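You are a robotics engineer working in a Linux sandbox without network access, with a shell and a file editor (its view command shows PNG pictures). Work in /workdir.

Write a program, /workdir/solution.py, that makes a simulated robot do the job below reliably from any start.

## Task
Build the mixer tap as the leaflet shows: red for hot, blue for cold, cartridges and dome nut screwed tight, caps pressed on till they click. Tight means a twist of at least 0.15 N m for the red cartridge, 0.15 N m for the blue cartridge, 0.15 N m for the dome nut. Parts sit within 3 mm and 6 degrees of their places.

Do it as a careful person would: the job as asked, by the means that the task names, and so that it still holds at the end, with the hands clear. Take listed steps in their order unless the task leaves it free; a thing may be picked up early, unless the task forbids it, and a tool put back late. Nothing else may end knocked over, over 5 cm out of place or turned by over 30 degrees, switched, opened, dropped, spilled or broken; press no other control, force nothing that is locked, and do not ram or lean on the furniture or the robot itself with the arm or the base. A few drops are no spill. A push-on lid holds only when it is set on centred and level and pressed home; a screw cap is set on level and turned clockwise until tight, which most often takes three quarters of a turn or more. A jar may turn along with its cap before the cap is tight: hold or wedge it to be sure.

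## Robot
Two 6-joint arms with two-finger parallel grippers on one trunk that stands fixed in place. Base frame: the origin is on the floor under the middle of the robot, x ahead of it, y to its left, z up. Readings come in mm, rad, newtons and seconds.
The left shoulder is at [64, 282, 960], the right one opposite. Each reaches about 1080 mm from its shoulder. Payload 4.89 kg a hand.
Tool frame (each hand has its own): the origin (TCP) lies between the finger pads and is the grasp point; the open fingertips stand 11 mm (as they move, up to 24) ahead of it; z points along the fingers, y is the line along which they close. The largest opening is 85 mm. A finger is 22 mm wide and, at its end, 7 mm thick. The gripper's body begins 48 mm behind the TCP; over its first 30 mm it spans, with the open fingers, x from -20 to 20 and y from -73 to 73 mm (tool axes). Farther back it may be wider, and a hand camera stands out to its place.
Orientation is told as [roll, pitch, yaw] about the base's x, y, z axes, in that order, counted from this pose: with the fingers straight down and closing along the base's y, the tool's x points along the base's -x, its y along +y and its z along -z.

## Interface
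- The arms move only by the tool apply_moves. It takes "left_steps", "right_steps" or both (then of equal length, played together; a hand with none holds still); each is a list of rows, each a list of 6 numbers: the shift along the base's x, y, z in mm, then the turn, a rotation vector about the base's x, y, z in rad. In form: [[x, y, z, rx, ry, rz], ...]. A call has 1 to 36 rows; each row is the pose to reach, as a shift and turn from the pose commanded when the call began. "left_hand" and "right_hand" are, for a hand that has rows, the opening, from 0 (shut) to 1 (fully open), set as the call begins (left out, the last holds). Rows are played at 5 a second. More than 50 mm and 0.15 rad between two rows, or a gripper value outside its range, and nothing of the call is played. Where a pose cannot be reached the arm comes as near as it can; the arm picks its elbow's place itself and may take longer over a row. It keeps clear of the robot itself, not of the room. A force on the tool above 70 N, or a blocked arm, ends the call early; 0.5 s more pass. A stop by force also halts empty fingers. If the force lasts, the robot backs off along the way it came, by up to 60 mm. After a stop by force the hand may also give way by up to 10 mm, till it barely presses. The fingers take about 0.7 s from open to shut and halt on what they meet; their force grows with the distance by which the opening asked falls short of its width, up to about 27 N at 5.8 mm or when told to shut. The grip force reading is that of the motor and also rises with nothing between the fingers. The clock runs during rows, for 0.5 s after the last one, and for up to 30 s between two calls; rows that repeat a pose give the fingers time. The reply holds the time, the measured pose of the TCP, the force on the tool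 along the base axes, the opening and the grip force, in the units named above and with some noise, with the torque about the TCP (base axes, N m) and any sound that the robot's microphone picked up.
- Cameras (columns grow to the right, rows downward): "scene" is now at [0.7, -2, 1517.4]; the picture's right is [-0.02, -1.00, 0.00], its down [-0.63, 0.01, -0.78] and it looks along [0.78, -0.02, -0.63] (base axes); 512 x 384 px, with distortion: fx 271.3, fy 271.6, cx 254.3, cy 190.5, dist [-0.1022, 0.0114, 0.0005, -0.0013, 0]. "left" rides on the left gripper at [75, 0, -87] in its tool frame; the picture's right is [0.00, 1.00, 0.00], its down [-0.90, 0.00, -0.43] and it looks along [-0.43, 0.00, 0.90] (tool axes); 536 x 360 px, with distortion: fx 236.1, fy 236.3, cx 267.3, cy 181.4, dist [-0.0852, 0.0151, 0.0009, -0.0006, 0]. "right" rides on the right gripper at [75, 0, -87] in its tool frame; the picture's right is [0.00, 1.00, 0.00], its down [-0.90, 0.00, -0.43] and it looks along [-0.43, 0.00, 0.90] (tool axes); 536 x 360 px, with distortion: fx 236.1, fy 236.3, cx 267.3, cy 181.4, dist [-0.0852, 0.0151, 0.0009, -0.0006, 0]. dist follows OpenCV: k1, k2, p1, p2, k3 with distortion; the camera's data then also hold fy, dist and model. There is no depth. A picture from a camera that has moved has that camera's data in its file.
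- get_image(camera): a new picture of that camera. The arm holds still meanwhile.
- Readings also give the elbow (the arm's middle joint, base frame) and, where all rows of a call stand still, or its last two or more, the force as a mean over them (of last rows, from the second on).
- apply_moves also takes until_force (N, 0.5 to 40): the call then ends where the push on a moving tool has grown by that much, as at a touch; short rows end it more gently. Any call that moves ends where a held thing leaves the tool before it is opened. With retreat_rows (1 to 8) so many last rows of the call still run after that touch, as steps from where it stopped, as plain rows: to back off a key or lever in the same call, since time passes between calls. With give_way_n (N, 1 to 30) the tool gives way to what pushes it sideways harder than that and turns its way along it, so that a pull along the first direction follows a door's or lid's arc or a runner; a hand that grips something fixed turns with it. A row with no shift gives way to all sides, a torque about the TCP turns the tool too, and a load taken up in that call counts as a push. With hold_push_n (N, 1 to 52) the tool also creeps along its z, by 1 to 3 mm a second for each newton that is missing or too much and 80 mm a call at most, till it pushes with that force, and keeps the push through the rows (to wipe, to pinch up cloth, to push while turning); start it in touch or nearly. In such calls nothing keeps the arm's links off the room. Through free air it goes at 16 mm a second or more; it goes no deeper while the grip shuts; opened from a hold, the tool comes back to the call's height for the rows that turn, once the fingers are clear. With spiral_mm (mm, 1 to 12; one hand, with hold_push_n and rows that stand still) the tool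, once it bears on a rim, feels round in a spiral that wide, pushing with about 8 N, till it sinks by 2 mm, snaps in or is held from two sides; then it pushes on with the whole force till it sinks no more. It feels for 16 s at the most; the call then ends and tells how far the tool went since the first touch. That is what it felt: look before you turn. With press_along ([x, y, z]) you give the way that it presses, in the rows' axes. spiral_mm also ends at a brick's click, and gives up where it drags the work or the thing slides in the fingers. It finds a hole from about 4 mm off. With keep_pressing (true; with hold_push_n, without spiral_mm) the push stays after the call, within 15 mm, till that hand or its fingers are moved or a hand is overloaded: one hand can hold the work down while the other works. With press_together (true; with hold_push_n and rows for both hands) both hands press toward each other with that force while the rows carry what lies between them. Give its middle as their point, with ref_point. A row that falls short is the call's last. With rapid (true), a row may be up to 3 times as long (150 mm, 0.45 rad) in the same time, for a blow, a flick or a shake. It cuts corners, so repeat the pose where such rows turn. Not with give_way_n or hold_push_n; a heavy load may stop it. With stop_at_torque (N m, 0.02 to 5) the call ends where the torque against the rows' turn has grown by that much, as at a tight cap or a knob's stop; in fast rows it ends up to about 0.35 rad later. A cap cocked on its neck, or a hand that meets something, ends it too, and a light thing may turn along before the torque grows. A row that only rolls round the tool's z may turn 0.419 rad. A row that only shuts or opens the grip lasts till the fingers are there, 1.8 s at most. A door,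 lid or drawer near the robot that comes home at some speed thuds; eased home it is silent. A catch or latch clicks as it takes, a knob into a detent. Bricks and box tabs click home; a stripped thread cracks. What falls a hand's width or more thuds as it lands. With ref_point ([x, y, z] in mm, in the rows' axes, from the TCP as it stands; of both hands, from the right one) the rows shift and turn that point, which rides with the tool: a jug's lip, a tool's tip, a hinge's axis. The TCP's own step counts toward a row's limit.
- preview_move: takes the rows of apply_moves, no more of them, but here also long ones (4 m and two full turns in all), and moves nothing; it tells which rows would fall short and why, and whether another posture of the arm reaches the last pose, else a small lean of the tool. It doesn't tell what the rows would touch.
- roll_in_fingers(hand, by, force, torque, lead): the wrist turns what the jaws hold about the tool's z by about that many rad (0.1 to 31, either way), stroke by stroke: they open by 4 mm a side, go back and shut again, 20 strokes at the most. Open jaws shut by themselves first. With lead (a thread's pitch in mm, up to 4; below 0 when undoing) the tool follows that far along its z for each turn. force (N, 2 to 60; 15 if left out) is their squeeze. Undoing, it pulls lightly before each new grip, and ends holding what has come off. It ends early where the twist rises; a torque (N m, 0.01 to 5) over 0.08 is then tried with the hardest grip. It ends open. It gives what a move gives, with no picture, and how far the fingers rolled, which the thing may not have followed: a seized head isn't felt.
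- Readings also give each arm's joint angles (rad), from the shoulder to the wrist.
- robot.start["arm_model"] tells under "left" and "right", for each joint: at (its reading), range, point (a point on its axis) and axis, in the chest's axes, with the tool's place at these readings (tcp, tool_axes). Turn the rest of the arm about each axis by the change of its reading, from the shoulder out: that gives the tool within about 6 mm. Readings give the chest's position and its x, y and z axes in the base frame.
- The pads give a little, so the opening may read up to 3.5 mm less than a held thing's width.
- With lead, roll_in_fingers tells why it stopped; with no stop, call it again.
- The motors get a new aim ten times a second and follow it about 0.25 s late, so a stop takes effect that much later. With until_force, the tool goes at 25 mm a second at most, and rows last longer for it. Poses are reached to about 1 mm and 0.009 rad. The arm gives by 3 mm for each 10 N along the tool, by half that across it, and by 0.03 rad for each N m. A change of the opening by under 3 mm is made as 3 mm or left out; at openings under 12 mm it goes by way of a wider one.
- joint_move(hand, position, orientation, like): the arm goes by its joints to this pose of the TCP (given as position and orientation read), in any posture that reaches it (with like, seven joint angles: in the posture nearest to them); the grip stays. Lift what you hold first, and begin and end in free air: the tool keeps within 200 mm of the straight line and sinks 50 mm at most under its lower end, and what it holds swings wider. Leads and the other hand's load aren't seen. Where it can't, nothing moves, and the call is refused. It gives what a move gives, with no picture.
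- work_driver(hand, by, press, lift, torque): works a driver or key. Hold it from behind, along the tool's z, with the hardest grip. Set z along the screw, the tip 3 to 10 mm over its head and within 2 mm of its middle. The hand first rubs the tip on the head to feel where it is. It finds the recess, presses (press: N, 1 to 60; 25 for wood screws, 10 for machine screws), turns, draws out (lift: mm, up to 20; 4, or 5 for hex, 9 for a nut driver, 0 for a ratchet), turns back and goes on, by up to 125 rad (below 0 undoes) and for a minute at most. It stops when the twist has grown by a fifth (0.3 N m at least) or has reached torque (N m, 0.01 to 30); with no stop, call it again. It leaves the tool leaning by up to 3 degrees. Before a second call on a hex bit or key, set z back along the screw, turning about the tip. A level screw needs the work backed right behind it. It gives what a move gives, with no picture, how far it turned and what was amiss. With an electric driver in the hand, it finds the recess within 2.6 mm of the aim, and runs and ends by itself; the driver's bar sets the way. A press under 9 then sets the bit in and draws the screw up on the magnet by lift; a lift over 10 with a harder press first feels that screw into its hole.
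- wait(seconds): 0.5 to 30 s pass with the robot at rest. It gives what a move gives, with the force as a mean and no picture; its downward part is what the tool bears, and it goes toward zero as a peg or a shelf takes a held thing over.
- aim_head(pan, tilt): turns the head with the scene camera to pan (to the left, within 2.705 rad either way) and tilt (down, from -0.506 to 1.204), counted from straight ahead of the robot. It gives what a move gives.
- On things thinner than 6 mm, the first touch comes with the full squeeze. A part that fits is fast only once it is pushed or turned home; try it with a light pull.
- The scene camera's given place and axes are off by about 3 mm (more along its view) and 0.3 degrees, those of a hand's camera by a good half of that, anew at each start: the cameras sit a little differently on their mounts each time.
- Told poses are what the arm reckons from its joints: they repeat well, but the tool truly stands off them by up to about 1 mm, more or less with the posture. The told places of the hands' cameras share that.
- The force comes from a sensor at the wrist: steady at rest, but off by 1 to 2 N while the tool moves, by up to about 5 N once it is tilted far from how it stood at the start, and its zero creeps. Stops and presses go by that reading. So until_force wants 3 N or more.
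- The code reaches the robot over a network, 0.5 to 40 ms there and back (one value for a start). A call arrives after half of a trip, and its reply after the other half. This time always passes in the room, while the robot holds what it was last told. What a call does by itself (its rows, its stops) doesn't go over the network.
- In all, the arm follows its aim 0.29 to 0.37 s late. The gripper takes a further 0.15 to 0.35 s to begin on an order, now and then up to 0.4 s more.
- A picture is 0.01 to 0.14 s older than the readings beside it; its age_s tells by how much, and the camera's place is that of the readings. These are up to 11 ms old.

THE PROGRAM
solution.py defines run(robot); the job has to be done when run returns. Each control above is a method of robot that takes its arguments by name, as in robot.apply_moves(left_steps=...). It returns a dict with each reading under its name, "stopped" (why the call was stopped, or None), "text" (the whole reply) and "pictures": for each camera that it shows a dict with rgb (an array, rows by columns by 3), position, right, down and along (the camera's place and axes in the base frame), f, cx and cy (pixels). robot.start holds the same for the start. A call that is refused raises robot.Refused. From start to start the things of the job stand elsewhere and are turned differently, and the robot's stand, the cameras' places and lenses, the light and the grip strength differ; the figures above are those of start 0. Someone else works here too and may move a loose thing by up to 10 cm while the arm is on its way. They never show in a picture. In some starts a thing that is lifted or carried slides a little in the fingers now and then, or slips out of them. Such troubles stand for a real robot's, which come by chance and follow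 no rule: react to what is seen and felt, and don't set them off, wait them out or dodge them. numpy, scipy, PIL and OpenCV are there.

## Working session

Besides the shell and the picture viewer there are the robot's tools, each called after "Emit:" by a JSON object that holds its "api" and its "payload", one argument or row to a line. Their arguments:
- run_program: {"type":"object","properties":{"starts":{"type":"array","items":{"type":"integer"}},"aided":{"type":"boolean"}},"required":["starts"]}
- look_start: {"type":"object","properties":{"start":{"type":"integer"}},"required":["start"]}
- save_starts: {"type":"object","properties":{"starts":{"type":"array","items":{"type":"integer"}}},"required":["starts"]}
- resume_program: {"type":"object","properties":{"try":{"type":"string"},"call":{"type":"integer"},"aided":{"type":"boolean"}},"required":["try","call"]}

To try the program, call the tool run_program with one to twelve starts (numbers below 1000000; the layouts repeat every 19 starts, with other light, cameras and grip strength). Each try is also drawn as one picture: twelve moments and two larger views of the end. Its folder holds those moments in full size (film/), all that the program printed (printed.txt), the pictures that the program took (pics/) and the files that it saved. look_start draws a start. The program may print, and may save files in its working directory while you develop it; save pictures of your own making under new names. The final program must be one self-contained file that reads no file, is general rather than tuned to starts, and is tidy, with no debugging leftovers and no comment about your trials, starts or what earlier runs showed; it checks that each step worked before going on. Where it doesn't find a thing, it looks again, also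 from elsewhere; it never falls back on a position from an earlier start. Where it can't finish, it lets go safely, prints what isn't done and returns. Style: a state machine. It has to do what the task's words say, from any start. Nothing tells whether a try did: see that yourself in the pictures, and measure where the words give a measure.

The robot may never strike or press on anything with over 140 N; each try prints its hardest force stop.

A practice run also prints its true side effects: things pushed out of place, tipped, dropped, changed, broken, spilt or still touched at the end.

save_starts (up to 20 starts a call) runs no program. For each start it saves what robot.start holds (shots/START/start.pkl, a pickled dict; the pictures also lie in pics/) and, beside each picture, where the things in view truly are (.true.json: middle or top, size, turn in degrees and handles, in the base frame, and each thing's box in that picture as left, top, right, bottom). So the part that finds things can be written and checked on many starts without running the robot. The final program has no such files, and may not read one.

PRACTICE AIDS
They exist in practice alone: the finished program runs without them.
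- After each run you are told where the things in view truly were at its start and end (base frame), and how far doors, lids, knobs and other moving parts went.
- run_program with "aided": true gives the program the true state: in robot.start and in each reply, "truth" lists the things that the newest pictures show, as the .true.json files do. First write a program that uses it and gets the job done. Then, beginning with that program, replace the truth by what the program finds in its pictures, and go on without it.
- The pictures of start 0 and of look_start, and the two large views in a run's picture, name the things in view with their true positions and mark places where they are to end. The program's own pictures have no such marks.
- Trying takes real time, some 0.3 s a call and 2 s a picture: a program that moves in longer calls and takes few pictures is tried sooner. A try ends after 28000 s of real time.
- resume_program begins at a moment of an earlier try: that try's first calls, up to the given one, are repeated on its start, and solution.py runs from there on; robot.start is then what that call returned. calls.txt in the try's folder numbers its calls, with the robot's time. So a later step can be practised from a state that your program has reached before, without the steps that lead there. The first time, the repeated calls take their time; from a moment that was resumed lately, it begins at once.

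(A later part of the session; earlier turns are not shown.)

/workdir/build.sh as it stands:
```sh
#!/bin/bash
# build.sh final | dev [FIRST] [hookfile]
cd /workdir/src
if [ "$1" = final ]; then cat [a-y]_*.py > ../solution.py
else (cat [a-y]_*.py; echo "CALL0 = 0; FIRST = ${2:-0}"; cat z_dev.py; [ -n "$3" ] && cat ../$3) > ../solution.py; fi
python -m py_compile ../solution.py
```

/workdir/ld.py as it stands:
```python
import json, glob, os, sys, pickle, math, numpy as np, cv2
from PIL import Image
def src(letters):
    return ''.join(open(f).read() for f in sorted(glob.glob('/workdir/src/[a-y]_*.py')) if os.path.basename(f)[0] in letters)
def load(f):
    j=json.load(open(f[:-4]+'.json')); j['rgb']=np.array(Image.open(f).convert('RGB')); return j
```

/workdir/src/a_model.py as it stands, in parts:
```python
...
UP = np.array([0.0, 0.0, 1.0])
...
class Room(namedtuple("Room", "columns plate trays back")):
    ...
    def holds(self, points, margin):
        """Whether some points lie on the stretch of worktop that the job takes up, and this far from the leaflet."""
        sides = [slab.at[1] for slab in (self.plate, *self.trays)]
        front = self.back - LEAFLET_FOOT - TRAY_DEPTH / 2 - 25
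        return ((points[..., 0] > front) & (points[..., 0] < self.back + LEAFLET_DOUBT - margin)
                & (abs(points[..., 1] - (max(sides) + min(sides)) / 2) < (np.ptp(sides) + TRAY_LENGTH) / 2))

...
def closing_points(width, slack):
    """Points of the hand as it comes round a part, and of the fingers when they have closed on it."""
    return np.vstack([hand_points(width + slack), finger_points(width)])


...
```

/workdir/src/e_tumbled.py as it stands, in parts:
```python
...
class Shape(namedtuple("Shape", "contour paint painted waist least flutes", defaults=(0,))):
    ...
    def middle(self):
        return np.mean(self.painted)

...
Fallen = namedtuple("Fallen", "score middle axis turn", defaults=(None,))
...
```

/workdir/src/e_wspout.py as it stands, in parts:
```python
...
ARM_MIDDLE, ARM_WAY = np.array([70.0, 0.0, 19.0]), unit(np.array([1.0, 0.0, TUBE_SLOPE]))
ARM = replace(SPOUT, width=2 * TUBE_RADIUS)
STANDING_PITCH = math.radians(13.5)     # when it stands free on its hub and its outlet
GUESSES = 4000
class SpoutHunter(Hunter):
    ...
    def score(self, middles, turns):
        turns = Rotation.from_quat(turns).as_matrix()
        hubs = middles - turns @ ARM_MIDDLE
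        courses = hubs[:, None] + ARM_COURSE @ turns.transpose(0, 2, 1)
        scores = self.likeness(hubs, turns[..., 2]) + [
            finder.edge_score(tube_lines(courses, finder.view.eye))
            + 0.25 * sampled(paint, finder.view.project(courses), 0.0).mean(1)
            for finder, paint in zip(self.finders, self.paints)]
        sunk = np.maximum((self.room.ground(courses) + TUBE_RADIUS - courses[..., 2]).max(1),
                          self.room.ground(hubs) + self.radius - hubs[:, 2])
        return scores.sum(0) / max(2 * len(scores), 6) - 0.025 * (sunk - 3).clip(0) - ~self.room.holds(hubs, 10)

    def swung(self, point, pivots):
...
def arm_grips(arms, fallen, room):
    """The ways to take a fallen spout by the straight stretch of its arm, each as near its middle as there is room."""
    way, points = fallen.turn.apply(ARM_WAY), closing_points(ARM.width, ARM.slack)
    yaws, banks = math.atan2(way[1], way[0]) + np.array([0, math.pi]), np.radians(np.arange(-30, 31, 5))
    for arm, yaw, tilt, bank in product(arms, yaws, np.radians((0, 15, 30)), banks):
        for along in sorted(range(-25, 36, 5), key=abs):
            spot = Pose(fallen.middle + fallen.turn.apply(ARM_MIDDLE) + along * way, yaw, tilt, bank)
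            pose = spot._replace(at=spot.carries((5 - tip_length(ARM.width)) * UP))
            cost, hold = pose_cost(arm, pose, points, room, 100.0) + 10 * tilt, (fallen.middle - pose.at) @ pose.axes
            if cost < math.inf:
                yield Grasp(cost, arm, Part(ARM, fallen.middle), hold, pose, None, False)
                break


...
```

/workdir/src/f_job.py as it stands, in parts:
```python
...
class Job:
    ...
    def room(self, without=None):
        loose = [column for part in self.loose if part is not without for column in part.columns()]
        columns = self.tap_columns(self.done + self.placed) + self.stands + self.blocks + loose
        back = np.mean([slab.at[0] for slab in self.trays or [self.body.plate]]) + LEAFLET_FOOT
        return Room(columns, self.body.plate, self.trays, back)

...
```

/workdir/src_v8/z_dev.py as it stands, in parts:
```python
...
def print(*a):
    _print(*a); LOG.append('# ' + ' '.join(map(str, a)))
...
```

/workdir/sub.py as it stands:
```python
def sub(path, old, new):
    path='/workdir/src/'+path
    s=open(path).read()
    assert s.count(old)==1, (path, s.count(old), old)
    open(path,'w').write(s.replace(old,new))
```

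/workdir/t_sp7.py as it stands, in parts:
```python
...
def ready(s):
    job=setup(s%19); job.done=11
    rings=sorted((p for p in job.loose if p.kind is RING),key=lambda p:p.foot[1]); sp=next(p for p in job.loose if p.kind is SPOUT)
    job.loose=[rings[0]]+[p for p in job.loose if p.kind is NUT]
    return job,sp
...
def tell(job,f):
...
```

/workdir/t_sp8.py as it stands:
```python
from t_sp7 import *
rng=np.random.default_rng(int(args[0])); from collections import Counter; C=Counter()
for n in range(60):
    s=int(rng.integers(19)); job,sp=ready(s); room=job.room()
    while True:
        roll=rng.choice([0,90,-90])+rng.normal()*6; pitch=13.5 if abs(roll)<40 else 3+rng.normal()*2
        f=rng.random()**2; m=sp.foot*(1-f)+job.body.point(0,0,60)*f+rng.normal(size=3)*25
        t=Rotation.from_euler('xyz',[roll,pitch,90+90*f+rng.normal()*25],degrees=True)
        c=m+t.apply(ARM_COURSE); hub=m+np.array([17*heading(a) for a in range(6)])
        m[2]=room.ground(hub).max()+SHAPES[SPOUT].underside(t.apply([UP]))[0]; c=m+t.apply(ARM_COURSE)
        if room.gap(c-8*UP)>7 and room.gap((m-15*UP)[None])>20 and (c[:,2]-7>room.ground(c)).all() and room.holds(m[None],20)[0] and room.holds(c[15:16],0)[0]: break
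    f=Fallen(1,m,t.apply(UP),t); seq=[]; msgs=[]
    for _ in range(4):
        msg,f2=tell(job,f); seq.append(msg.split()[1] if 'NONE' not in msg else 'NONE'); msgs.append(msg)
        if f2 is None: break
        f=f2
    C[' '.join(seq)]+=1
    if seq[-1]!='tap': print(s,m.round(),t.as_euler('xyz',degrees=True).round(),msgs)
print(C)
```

```bash
cd /workdir && for s in 28 13 0 1 3 4 5; do echo "=== $s"; grep -E "^#|   look |leads" runs/039_start$s/log.txt | grep -v "out of its place\|let slip" | sed 's/# Step 12, swivel spout: //; s/   look swivel spout/L/' | cut -c1-120 | awk '!/^L/{k=$0} /^L/{k=$0} {printf "%s; ", k} END{print ""}' | cut -c1-1700; done
```

```text
=== 28
#    DROP swivel spout in lower at [ 0.  0. 39.] z90; it is not on the tap;    leads [[751.0, -19.0, 55.0], [751.0, -19.0, 55.0], [751.0, -19.0, 55.0], [751.0, -20.0, 54.0], [751.0, -20.0, 54.0]]; L [687. -19.  36.] s0.35 lean 105 n6 | err 2.2 tilt 105 [-105.   13.  163.]; no hand can take it as it lies; L [687. -19.  35.] s0.35 lean 104 n6 | err 2.4 tilt 105 [-104.   12.  163.]; no hand can take it as it lies; L [687. -19.  36.] s0.35 lean 105 n6 | err 1.8 tilt 105 [-105.   13.  163.]; no hand can take it as it lies; L [687. -19.  36.] s0.36 lean 104 n6 | err 1.9 tilt 105 [-105.   12.  163.]; no hand can take it as it lies;    leads [[753.0, -21.0, 51.0], [753.0, -21.0, 51.0], [753.0, -21.0, 51.0], [753.0, -22.0, 54.0], [753.0, -22.0, 54.0]];    leads [[686.0, -155.0, 19.0], [685.0, -155.0, 19.0]]; L [ 748. -123.   24.] s0.14 lean 46 n6 | err 122.1 tilt 105 [-45.   6.  10.]; it can't be found; #    FAILED swivel spout; 
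=== 13
#    DROP swivel spout in lower at [-1. -0. 39.] z90; it is not on the tap;    leads [[804.0, -60.0, 28.0], [802.0, -60.0, 31.0], [802.0, -60.0, 31.0], [802.0, -60.0, 31.0], [802.0, -60.0, 31.0]]; L [736. -56.  20.] s0.41 lean 91 n6 | err 1.1 tilt 90 [-91.   8. 164.]; no hand can take it as it lies; L [736. -56.  20.] s0.41 lean 90 n6 | err 1.2 tilt 90 [-90.   8. 163.]; no hand can take it as it lies; L [736. -57.  20.] s0.41 lean 90 n6 | err 1.2 tilt 90 [-90.   8. 164.]; no hand can take it as it lies; L [736. -57.  20.] s0.41 lean 90 n6 | err 0.9 tilt 90 [-90.   8. 164.]; no hand can take it as it lies;    leads [[804.0, -59.0, 27.0], [804.0, -59.0, 27.0], [804.0, -59.0, 27.0], [804.0, -59.0, 27.0], [804.0, -59.0, 27.0]];    leads [[895.0, -88.0, 30.0], [898.0, -84.0, 24.0], [784.0, -204.0, 31.0], [786.0, -203.0, 19.0]]; L [ 916. -163.   21.] s0.23 lean 101 n5 | err 209.4 tilt 90 [101.  -5. -62.]; L [ 916. -167.   21.] s0.24 lean 99 n5 | err 212.0 tilt 90 [ 99.   0. -61.]; L [ 780. -271.   30.] s0.14 lean 22 n6 | err 219.2 tilt 90 [ 18.  13. -87.]; L [ 733. -163.   49.] s0.13 lean 4 n6 | err 109.6 tilt 90 [ -4.  -2. 144.]; it can't be found; #    FAILED swivel spout; 
=== 0
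#    DROP swivel spout in lower at [-0.  1. 74.] z125; it stands 37 mm too high; the fingers met something on the way down; it stands 32 mm too high; the fingers met something on the way down; it hangs askew on the tap;    leads [[786.0, -59.0, 103.0], [905.0, -162.0, 34.0], [787.0, -61.0, 106.0], [707.0, -41.0, 38.0]]; L [ 784. -117.   69.] s0.30 lean 50 n6 | err 1.7 tilt 50 [  2.  50. -92.]; the fingers did not get it as it lies;    leads [[880.0, -181.0, 84.0], [896.0, -216.0, 51.0], [781.0, -166.0, 29.0], [787.0, -61.0, 109.0], [878.0, -49.0, 92.; L [ 909. -129.   31.] s0.21 lean 174 n6 | err 131.2 tilt 49 [174.   1.  86.]; L [ 911. -179.   21.] s0.21 lean 170 n6 | err 148.7 tilt 49 [-178.  -10.   84.]; L [ 784. -117.   69.] s0.28 lean 50 n6 | err 1.0 tilt 49 [  3.  50. -91.]; no hand can take it as it lies; L [ 784. -117.   69.] s0.33 lean 50 n6 | err 1.4 tilt 49 [  4.  50. -91.]; no hand can take it as it lies; L [ 889. -105.   61.] s0.20 lean 170 n5 | err 105.6 tilt 49 [177.  10. -66.];    leads [[898.0, -287.0, 63.0], [905.0, -141.0, 39.0], [897.0, -279.0, 69.0], [784.0, -311.0, 19.0]]; L [ 913. -210.   19.] s0.19 lean 153 n6 | err 166.0 tilt 49 [-155.  -11.   77.]; L [ 914. -214.   21.] s0.25 lean 99 n6 | err 168.3 tilt 49 [ 99.  -4. -62.]; L [ 914. -209.   20.] s0.22 lean 71 n6 | err 166.2 tilt 49 [ 71.   0. -68.]; L [ 853. -303.   33.] s0.14 lean 25 n6 | err 200.8 tilt 49 [-23.   9.  -5.];    leads [[744.0, 273.0, 22.0], [744.0, 273.0, 23.0]]; L [720. 336.  19.] s0.15 lean 107 n6 | err 461.4 tilt 49 [-107.   -1.  100.]; it can't be found; #    FAILED swivel spout; 
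=== 1
#    DROP swivel spout in lower at [ 0.  0. 63.] z114; it stands 32 mm too high; the fingers met something on the way down; it stands 29 mm too high; the fingers met something on the way down; it hangs askew on the tap;    leads [[775.0, -18.0, 109.0], [775.0, -18.0, 108.0], [775.0, -18.0, 108.0], [775.0, -18.0, 108.0], [775.0, -18.0, 108; L [720. -14.  68.] s0.32 lean 51 n6 | err 1.4 tilt 50 [  0.  51. 175.]; L [740. 261.  27.] s0.41 lean 13 n6 | err 2.0 tilt 14 [-4. 13. 95.]; L [740. 256.  27.] s0.39 lean 13 n6 | err 1.4 tilt 13 [ 1. 13. 89.]; L [744. 255.  27.] s0.39 lean 13 n6 | err 2.1 tilt 14 [ 3. 13. 91.]; L [742. 255.  27.] s0.40 lean 13 n6 | err 1.1 tilt 13 [ 0. 13. 94.]; L [742. 256.  27.] s0.39 lean 13 n6 | err 1.1 tilt 14 [ 4. 13. 89.]; L [745. 257.  27.] s0.37 lean 13 n6 | err 2.0 tilt 14 [ 3. 13. 94.]; L [743. 256.  27.] s0.39 lean 13 n6 | err 2.0 tilt 13 [ 0. 13. 93.]; L [743. 256.  27.] s0.39 lean 13 n6 | err 1.9 tilt 13 [-1. 13. 95.]; L [743. 256.  27.] s0.39 lean 13 n6 | err 2.6 tilt 14 [ 3. 13. 89.]; L [742. 255.  27.] s0.39 lean 13 n6 | err 2.2 tilt 13 [ 0. 13. 94.]; #    FAILED swivel spout; 
=== 3
#    DROP swivel spout in lower at [ 0.  0. 46.] z97; it stands 23 mm too high; the fingers met something on the way down; it stands 19 mm too high; the fingers met something on the way down; it hangs askew on the tap;    leads [[849.0, 0.0, 16.0], [848.0, 0.0, 20.0], [774.0, 74.0, 108.0], [775.0, 74.0, 108.0], [775.0, 75.0, 108.0]]; L [865. -70.  12.] s0.30 lean 97 n5 | err 200.2 tilt 49 [ 97.   1. -64.]; no hand can take it as it lies; L [865. -70.  17.] s0.29 lean 96 n5 | err 198.3 tilt 49 [ 96.   7. -63.]; no hand can take it as it lies; L [721.  57.  69.] s0.33 lean 49 n6 | err 1.6 tilt 49 [   5.   49. -161.]; no hand can take it as it lies; L [721.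  58.  68.] s0.33 lean 50 n6 | err 1.5 tilt 49 [   5.   50. -162.]; no hand can take it as it lies; L [722.  58.  68.] s0.33 lean 50 n6 | err 1.4 tilt 49 [   3.   50. -161.]; no hand can take it as it lies;    leads [[622.0, -267.0, 17.0]]; L [ 629. -203.   18.] s0.12 lean 143 n6 | err 281.9 tilt 49 [144. -10. -83.];    leads []; it can't be found; #    FAILED swivel spout; 
=== 4
#    DROP swivel spout in carry at [  0. -20.  75.] z126; it is not on the tap;    leads [[739.0, -141.0, 30.0], [739.0, -141.0, 30.0], [739.0, -141.0, 30.0], [739.0, -141.0, 30.0], [739.0, -141.0, 30; L [ 674. -135.   20.] s0.38 lean 91 n6 | err 1.1 tilt 90 [-91.   8. 160.]; no hand can take it as it lies; L [ 674. -135.   20.] s0.38 lean 91 n6 | err 1.4 tilt 90 [-91.   8. 160.]; no hand can take it as it lies; L [ 674. -135.   20.] s0.38 lean 91 n6 | err 1.1 tilt 90 [-91.   8. 160.]; no hand can take it as it lies; L [ 674. -135.   20.] s0.38 lean 91 n6 | err 1.2 tilt 90 [-91.   8. 160.]; no hand can take it as it lies;    leads [[742.0, -141.0, 28.0], [742.0, -141.0, 27.0], [742.0, -141.0, 28.0], [742.0, -141.0, 28.0], [742.0, -141.0, 28;    leads [[627.0, -315.0, 23.0], [728.0, -317.0, 25.0], [728.0, -317.0, 25.0]]; L [ 632. -367.   25.] s0.11 lean 145 n6 | err 236.0 tilt 90 [145.  -2. -88.]; L [ 795. -310.   47.] s0.13 lean 8 n6 | err 214.7 tilt 90 [-8.  1.  1.]; it can't be found; #    FAILED swivel spout; 
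=== 5
#    DROP swivel spout in lower at [-0. -0. 63.] z114; it stands 28 mm too high; the fingers met something on the way down; it stands 30 mm too high; the fingers met something on the way down; it hangs askew on the tap;    leads [[744.0, -67.0, 105.0], [852.0, -45.0, 33.0], [851.0, -45.0, 34.0], [743.0, -67.0, 108.0], [743.0, -67.0, 108.0; L [688. -71.  68.] s0.33 lean 51 n6 | err 1.9 tilt 49 [  -0.   51. -175.]; no hand can take it as it lies; L [ 860. -105.   25.] s0.18 lean 172 n6 | err 182.4 tilt 49 [-174.   -5.  -85.]; L [688. -71.  67.] s0.33 lean 51 n6 | err 2.3 tilt 49 [  -1.   51. -175.]; no hand can take it as it lies; L [688. -71.  67.] s0.34 lean 51 n6 | err 2.0 tilt 49 [  -1.   51. -175.]; no hand can take it as it lies;    leads [[616.0, -355.0, 15.0], [650.0, -207.0, 67.0], [725.0, -264.0, 26.0], [725.0, -264.0, 26.0]]; L [ 628. -335.   20.] s0.11 lean 143 n6 | err 274.0 tilt 49 [-144.  -10.   81.]; L [ 825. -207.   45.] s0.16 lean 106 n6 | err 194.6 tilt 49 [-108.   26.  -33.]; L [ 661. -236.   35.] s0.13 lean 12 n6 | err 169.3 tilt 49 [  5.  11. 161.];    leads []; it can't be found; #    FAILED swivel spout; 
```

```bash
cd /workdir && export OMP_NUM_THREADS=1 OPENBLAS_NUM_THREADS=1 && cat plan19.py | head -40; cat > t_sp12.py <<'EOF'
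from t_sp7 import *
import re
seen=set()
for r in sorted(os.listdir('runs')):
    if r[:3] not in ('037','038','039','040'): continue
    for l in open(f'runs/{r}/log.txt'):
        m=re.match(r'   look swivel spout \[(.*?)\] s(\S+) lean.*err (\S+) tilt \d+ \[(.*)\]',l)
        if m and float(m[3])<5 and r not in seen:
            seen.add(r); s=int(r.split('start')[1]); job,sp=ready(s)
            t=Rotation.from_euler('xyz',list(map(float,m[4].split())),degrees=True); c=np.array(list(map(float,m[1].split())))
            f=Fallen(1,c-t.apply([66,0,17]),t.apply(UP),t); msgs=[]; n=len(list(arm_grips(job.arms,f,job.room())))
            for _ in range(4):
                msg,f2=tell(job,f); msgs.append(msg if args else ' '.join(msg.split()[:2]))
                if f2 is None: break
                f=f2
            if len(msgs)>1 or 'tap' not in msgs[0]: print(r,c,m[4],'grips',n,msgs)
EOF
python t_sp12.py
```

```text
from ld import *
exec(src('abcdef'))
import pickle,sys
from multiprocessing import Pool
KINDS = {k.name: k for k in (SEAL, RED_CARTRIDGE, BLUE_CARTRIDGE, COVER, HANDLE, RED_CAP, BLUE_CAP, RING, SPOUT, NUT)}
if len(sys.argv)>1: LEAFLET_FOOT=float(sys.argv[1])
def truth_parts(truth):
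    out = []
    for t in truth or []:
        if t['name'] in KINDS:
            k = KINDS[t['name']]; y = math.radians(t.get('yaw', 0)); p = at_height(t['centre'], t['foot_top_z'][0] - 860)
            if k is SPOUT: y -= math.pi / 2; p -= 66 * heading(y); p[2] += 1
            if abs(p[2] - k.rest) < 2: p[2] = k.rest
            out.append(Part(k, p, y))
    return out
class R: pass
def setup(s):
    r=R(); r.start=pickle.load(open(f'/workdir/shots/{s}/start.pkl','rb'))
    job=Job(r); job.body=find_body(View(r.start['pictures']['scene'],860))
    t=json.load(open(glob.glob(f'/workdir/shots/{s}/pics/*scene*.true.json')[0])); T= t if isinstance(t,list) else t['things']
    job.loose=truth_parts(T)
    g=np.mean([p.foot for p in job.loose if p.kind in (RED_CARTRIDGE,BLUE_CARTRIDGE)],0); t=min((p.foot for p in job.loose if p.kind is RING),key=lambda f:f[1])+[5,-11,0]
    job.trays=[Slab(at_height(c,4),math.pi/2,TRAY_LENGTH,TRAY_DEPTH) for c in (g,t)]
    job.stands=[c for p in job.loose for c in p.columns(p.kind.stand)]
    return job
def one(s):
    job=setup(s); out=[]
    for i in range(14):
        job.done=i
        g=min((plan_grasp(job.arms,p,job.body,job.target,job.room(p),job.clear) for p in job.candidates()),key=lambda g:g.cost)
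        o=f"{g.arm.side[0]}{math.degrees(g.pose.tilt):.0f}" if g.arm else 'NONE'
        job.loose.remove(g.part); job.placed=True
        if job.kind.threaded:
            st=plan_strokes(job.arms,g.arm,job.kind,job.target,job.around_target()); o+=f"[{st.arm and st.arm.side[0]}{math.degrees(st.tilt):.0f},{st.first-st.last:.1f}]"; arm=st.arm
        else: arm=g.arm
        try: touching_pose(arm,job.body.point(job.step.place,job.step.seat+job.kind.gauge[1]),job.kind.gauge[0],ANY_YAW,job.around_target())
        except Exception: o+='!TOUCH'
        job.placed=False; out.append(o)
    return f"{s:2} "+' '.join(out)
if __name__=='__main__':
037_start1 [ 744. -204.   25.] -69.  10.  92. grips 107 ['left arm', 'right tap']
037_start2 [639. -47.  40.] -109.   16.   82. grips 105 ['left arm', 'right tap']
037_start3 [677.  48.  20.] -90.   8. 167. grips 123 ['right arm', 'left tap']
037_start4 [ 741. -364.   19.] -91.   2. 111. grips 6 ['right arm', 'right tap']
037_start5 [ 732. -284.   26.] -71.   5.  98. grips 99 ['right arm', 'right tap']
038_start0 [ 810. -119.   38.] -112.   16. -113. grips 68 ['right arm', 'right arm', 'right tap']
038_start4 [ 755. -209.   21.]  97.  -3. 166. grips 10 ['right arm', 'right arm', 'right tap']
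039_start0 [ 784. -117.   69.]   2.  50. -92. grips 86 ['left arm', 'right tap']
039_start1 [720. -14.  68.]   0.  51. 175. grips 117 ['right arm', 'right tap']
039_start13 [736. -56.  20.] -91.   8. 164. grips 100 ['right arm', 'right tap']
039_start28 [687. -19.  36.] -105.   13.  163. grips 102 ['right arm', 'left tap']
039_start3 [721.  57.  69.]    5.   49. -161. grips 114 ['right arm', 'left tap']
039_start4 [ 674. -135.   20.] -91.   8. 160. grips 99 ['right arm', 'right tap']
039_start5 [688. -71.  68.]   -0.   51. -175. grips 116 ['right arm', 'right tap']
```

```bash
cd /workdir && awk '/== fetch/{f=1} f{print} /did not get it as it lies/{if(f) exit}' runs/039_start0/log.txt | cut -c1-260; awk '/== fetch/{f=1} f{print} /== inspect/{if(f) exit}' runs/039_start1/log.txt | cut -c1-260; cat mkres.py
```

```text
== fetch 11 swivel spout
127 t308.9 r 20r [-334.0, -363.3, 56.1, -0.3, 0.1, -2.5]  > [449.4, -419.8, 1120.0] [0.001, 0.0, 0.002] F[-0.5, 0.5, 1.1] T[-0.05, -0.04, -0.02] w0.0  
128 t312.8 l 16r [334.8, -512.6, -83.3, -0.2, -0.2, -1.6] {'left_hand': 0.32} > [785.0, -93.2, 1035.1] [-0.004, -0.264, -1.621] F[0.7, -0.2, -1.3] T[-0.06, 0.05, -0.03] w26.7  
129 t316.4 l 15r [-0.0, 0.1, -65.6, 0.0, -0.0, 0.0] {'until_force': 5} > [785.3, -93.1, 972.9] [-0.004, -0.264, -1.621] F[0.5, -0.6, -1.0] T[-0.04, 0.04, -0.01] w26.7 stopped in row 15 (left hand): the force on the tool changed by as much as was asked; the  
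# Step 12, swivel spout: the fingers did not get it as it lies
== fetch 11 swivel spout
129 t300.4 r 23r [-300.4, -409.0, 44.4, -0.0, -0.0, -2.8]  > [450.3, -420.0, 1119.9] [0.002, -0.002, 0.005] F[-0.2, -0.1, -0.1] T[0.02, 0.0, 0.01] w0.0  
130 t303.7 l 13r [258.0, -418.8, -85.4, -0.4, -0.5, 0.0] {'left_hand': 0.32} > [708.3, 1.0, 1034.3] [-0.49, -0.47, 0.147] F[1.1, 1.1, 2.1] T[0.0, 0.24, -0.1] w26.9  
131 t307.8 l 17r [-0.1, 0.0, -79.4, -0.0, -0.0, 0.0] {'until_force': 5} > [708.5, 0.7, 954.7] [-0.489, -0.473, 0.147] F[1.6, 0.2, 1.5] T[0.08, 0.27, -0.08] w26.9  
132 t310.9 l 12r [-0.6, -6.7, -14.5, 0.0, 0.0, 0.0] {'until_force': 4} > [707.9, -5.4, 940.2] [-0.489, -0.473, 0.147] F[1.2, 0.2, 2.1] T[0.1, 0.27, -0.06] w26.9  
133 t312.4 l 1r [0.0, 0.0, 0.0, 0.0, 0.0, 0.0] {'left_hand': 0.0} > [707.5, -8.4, 942.1] [-0.49, -0.483, 0.128] F[2.1, -6.2, 4.3] T[0.13, -0.02, -0.62] w20.3  
== stand_up 11 swivel spout
134 t314.5 l 7r [0.1, -2.8, 21.6, 0.0, -0.0, -0.0] {'until_force': 10} > [707.5, -8.1, 962.3] [-0.48, -0.482, 0.124] F[1.5, 0.6, -0.8] T[0.02, 0.28, -0.11] w17.8  
135 t316.6 l 7r [0.0, 0.3, 108.3, 0.0, 0.0, 0.0]  > [707.7, -8.4, 1070.4] [-0.48, -0.484, 0.124] F[1.7, 0.1, -1.0] T[0.06, 0.28, -0.08] w17.8  
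136 t320.9 l 18r [40.4, 267.2, -0.0, 0.5, 0.5, -1.4]  > [748.1, 259.6, 1070.4] [-0.339, 0.162, -1.361] F[-0.7, 0.2, -3.2] T[0.0, -0.05, -0.03] w17.8  
137 t328.0 l 32r [-0.0, -0.1, -150.2, -0.0, 0.0, 0.0] {'until_force': 5} > [748.0, 259.1, 920.4] [-0.339, 0.162, -1.361] F[-0.3, 0.3, -3.0] T[-0.02, 0.0, -0.01] w17.8  
138 t329.3 l 12r [0.0, 0.0, -15.0, 0.0, -0.0, -0.0] {'until_force': 4} > [747.7, 259.6, 918.8] [-0.339, 0.162, -1.361] F[-0.8, 0.8, -2.0] T[-0.09, -0.12, 0.0] w17.8 stopped in row 4 (left hand): the force on the tool changed by as much as was asked; the c 
139 t330.6 l 1r [0.0, 0.0, 0.0, 0.0, 0.0, 0.0] {'left_hand': 0.32} > [747.8, 258.7, 918.8] [-0.339, 0.162, -1.361] F[-0.7, 0.1, -0.7] T[-0.02, -0.07, -0.03] w27.3  
140 t332.7 l 7r [11.4, 2.5, 19.4, -0.0, 0.0, 0.0] {'until_force': 6} > [759.2, 261.3, 937.8] [-0.339, 0.162, -1.361] F[-1.4, 0.7, -1.5] T[-0.08, -0.12, -0.03] w27.3  
== inspect 11 swivel spout
# mkres.py RUN CALL [hookfile]: dev build that goes on from a saved state
import sys,pickle,subprocess,numpy as np
run,n=sys.argv[1],int(sys.argv[2])
S=pickle.load(open(f'/workdir/runs/{run}/state_{n}.pkl','rb'))
def L(x): return np.array(x,float).tolist()
txt=f'''
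CALL0 = {n}
def restore(job):
    job.body = Body(*{L(S['body'])}); job.done = {S['done']}; job.stands = {[tuple(L(s)) for s in S['stands']]}
    job.trays = [Slab(np.array(t[0]), *t[1:]) for t in {[(L(t[0]),*L(t[1:])) for t in S['trays']]}]
    job.loose = [Part(KINDS[k], np.array(f), y, s) for k, f, y, s in {[(k,L(f),float(y),float(s)) for k,f,y,s in S['loose']]}]
    for a, (m, w, g) in zip(job.arms, {[(L(m),float(w),L(g)) for m,w,g in S['arms']]}):
        a.mount, a.gains, a.calibrated = np.array(m), np.array(g), True; a.set_worktop(w)
    job.arm = min(job.arms, key=lambda a: abs(a.position[1]) + a.position[2])
    loc = Job.locate
    def once(self):
        Job.locate = loc; return State.CHOOSE
    Job.locate = once
def hook(job): restore(job)
'''
if sys.argv[3:]: txt+=open('/workdir/'+sys.argv[3]).read()
open('/workdir/hook_tmp.py','w').write(txt)
subprocess.run(['/workdir/build.sh','dev','0','hook_tmp.py'])
```

```bash
cd /workdir && export OMP_NUM_THREADS=1 OPENBLAS_NUM_THREADS=1 && python - <<'EOF'
from sub import sub
sub('e_wspout.py','''    way, points = fallen.turn.apply(ARM_WAY), closing_points(ARM.width, ARM.slack)
''','''    way, points = fallen.turn.apply(ARM_WAY), closing_points(ARM.width, ARM.slack)
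    room = room._replace(columns=[*room.columns, (*fallen.middle[:2], HUB_REACH, fallen.middle[2] + HUB_REACH)])
''')
sub('e_wspout.py','''STANDING_PITCH =''','''HUB_REACH = 25.0
STANDING_PITCH =''')
sub('e_wspout.py','''        return scores.sum(0) / max(2 * len(scores), 6) - 0.025 * (sunk - 3).clip(0) - ~self.room.holds(hubs, 10)
''','''        astray = ~(self.room.holds(hubs, 15) & self.room.holds(middles, 10))
        return scores.sum(0) / max(2 * len(scores), 6) - 0.025 * (sunk - 3).clip(0) - astray
''')
EOF
python t_sp12.py | cut -c1-150; python t_sp8.py 1 | cut -c1-200
(echo "SEED=40; DROPS=lambda rnd:{11:1, rnd.choice([2,3,4,6,8,10,12,13]):1}; HUNTS=3; US=(0.55,0.95)"; cat hook_real.py) > hook_tmp.py; ./build.sh dev 0 hook_tmp.py
```

```text
037_start1 [ 744. -204.   25.] -69.  10.  92. grips 105 ['left arm', 'right tap']
037_start2 [639. -47.  40.] -109.   16.   82. grips 104 ['left arm', 'right tap']
037_start3 [677.  48.  20.] -90.   8. 167. grips 116 ['right arm', 'left tap']
037_start4 [ 741. -364.   19.] -91.   2. 111. grips 6 ['right arm', 'right tap']
037_start5 [ 732. -284.   26.] -71.   5.  98. grips 99 ['right arm', 'right tap']
038_start0 [ 810. -119.   38.] -112.   16. -113. grips 62 ['right arm', 'right arm', 'right tap']
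038_start4 [ 755. -209.   21.]  97.  -3. 166. grips 10 ['right arm', 'right arm', 'right tap']
039_start0 [ 784. -117.   69.]   2.  50. -92. grips 58 ['left arm', 'right tap']
039_start1 [720. -14.  68.]   0.  51. 175. grips 103 ['right arm', 'right tap']
039_start13 [736. -56.  20.] -91.   8. 164. grips 100 ['right arm', 'right tap']
039_start28 [687. -19.  36.] -105.   13.  163. grips 102 ['right arm', 'left tap']
039_start3 [721.  57.  69.]    5.   49. -161. grips 98 ['right arm', 'left tap']
039_start4 [ 674. -135.   20.] -91.   8. 160. grips 99 ['right arm', 'right tap']
039_start5 [688. -71.  68.]   -0.   51. -175. grips 97 ['right arm', 'right tap']
15 [ 816. -408.   23.] [-85.   4.  41.] ['NONE 0.3']
Counter({'arm tap': 46, 'tap': 10, 'arm arm tap': 3, 'NONE': 1})
```

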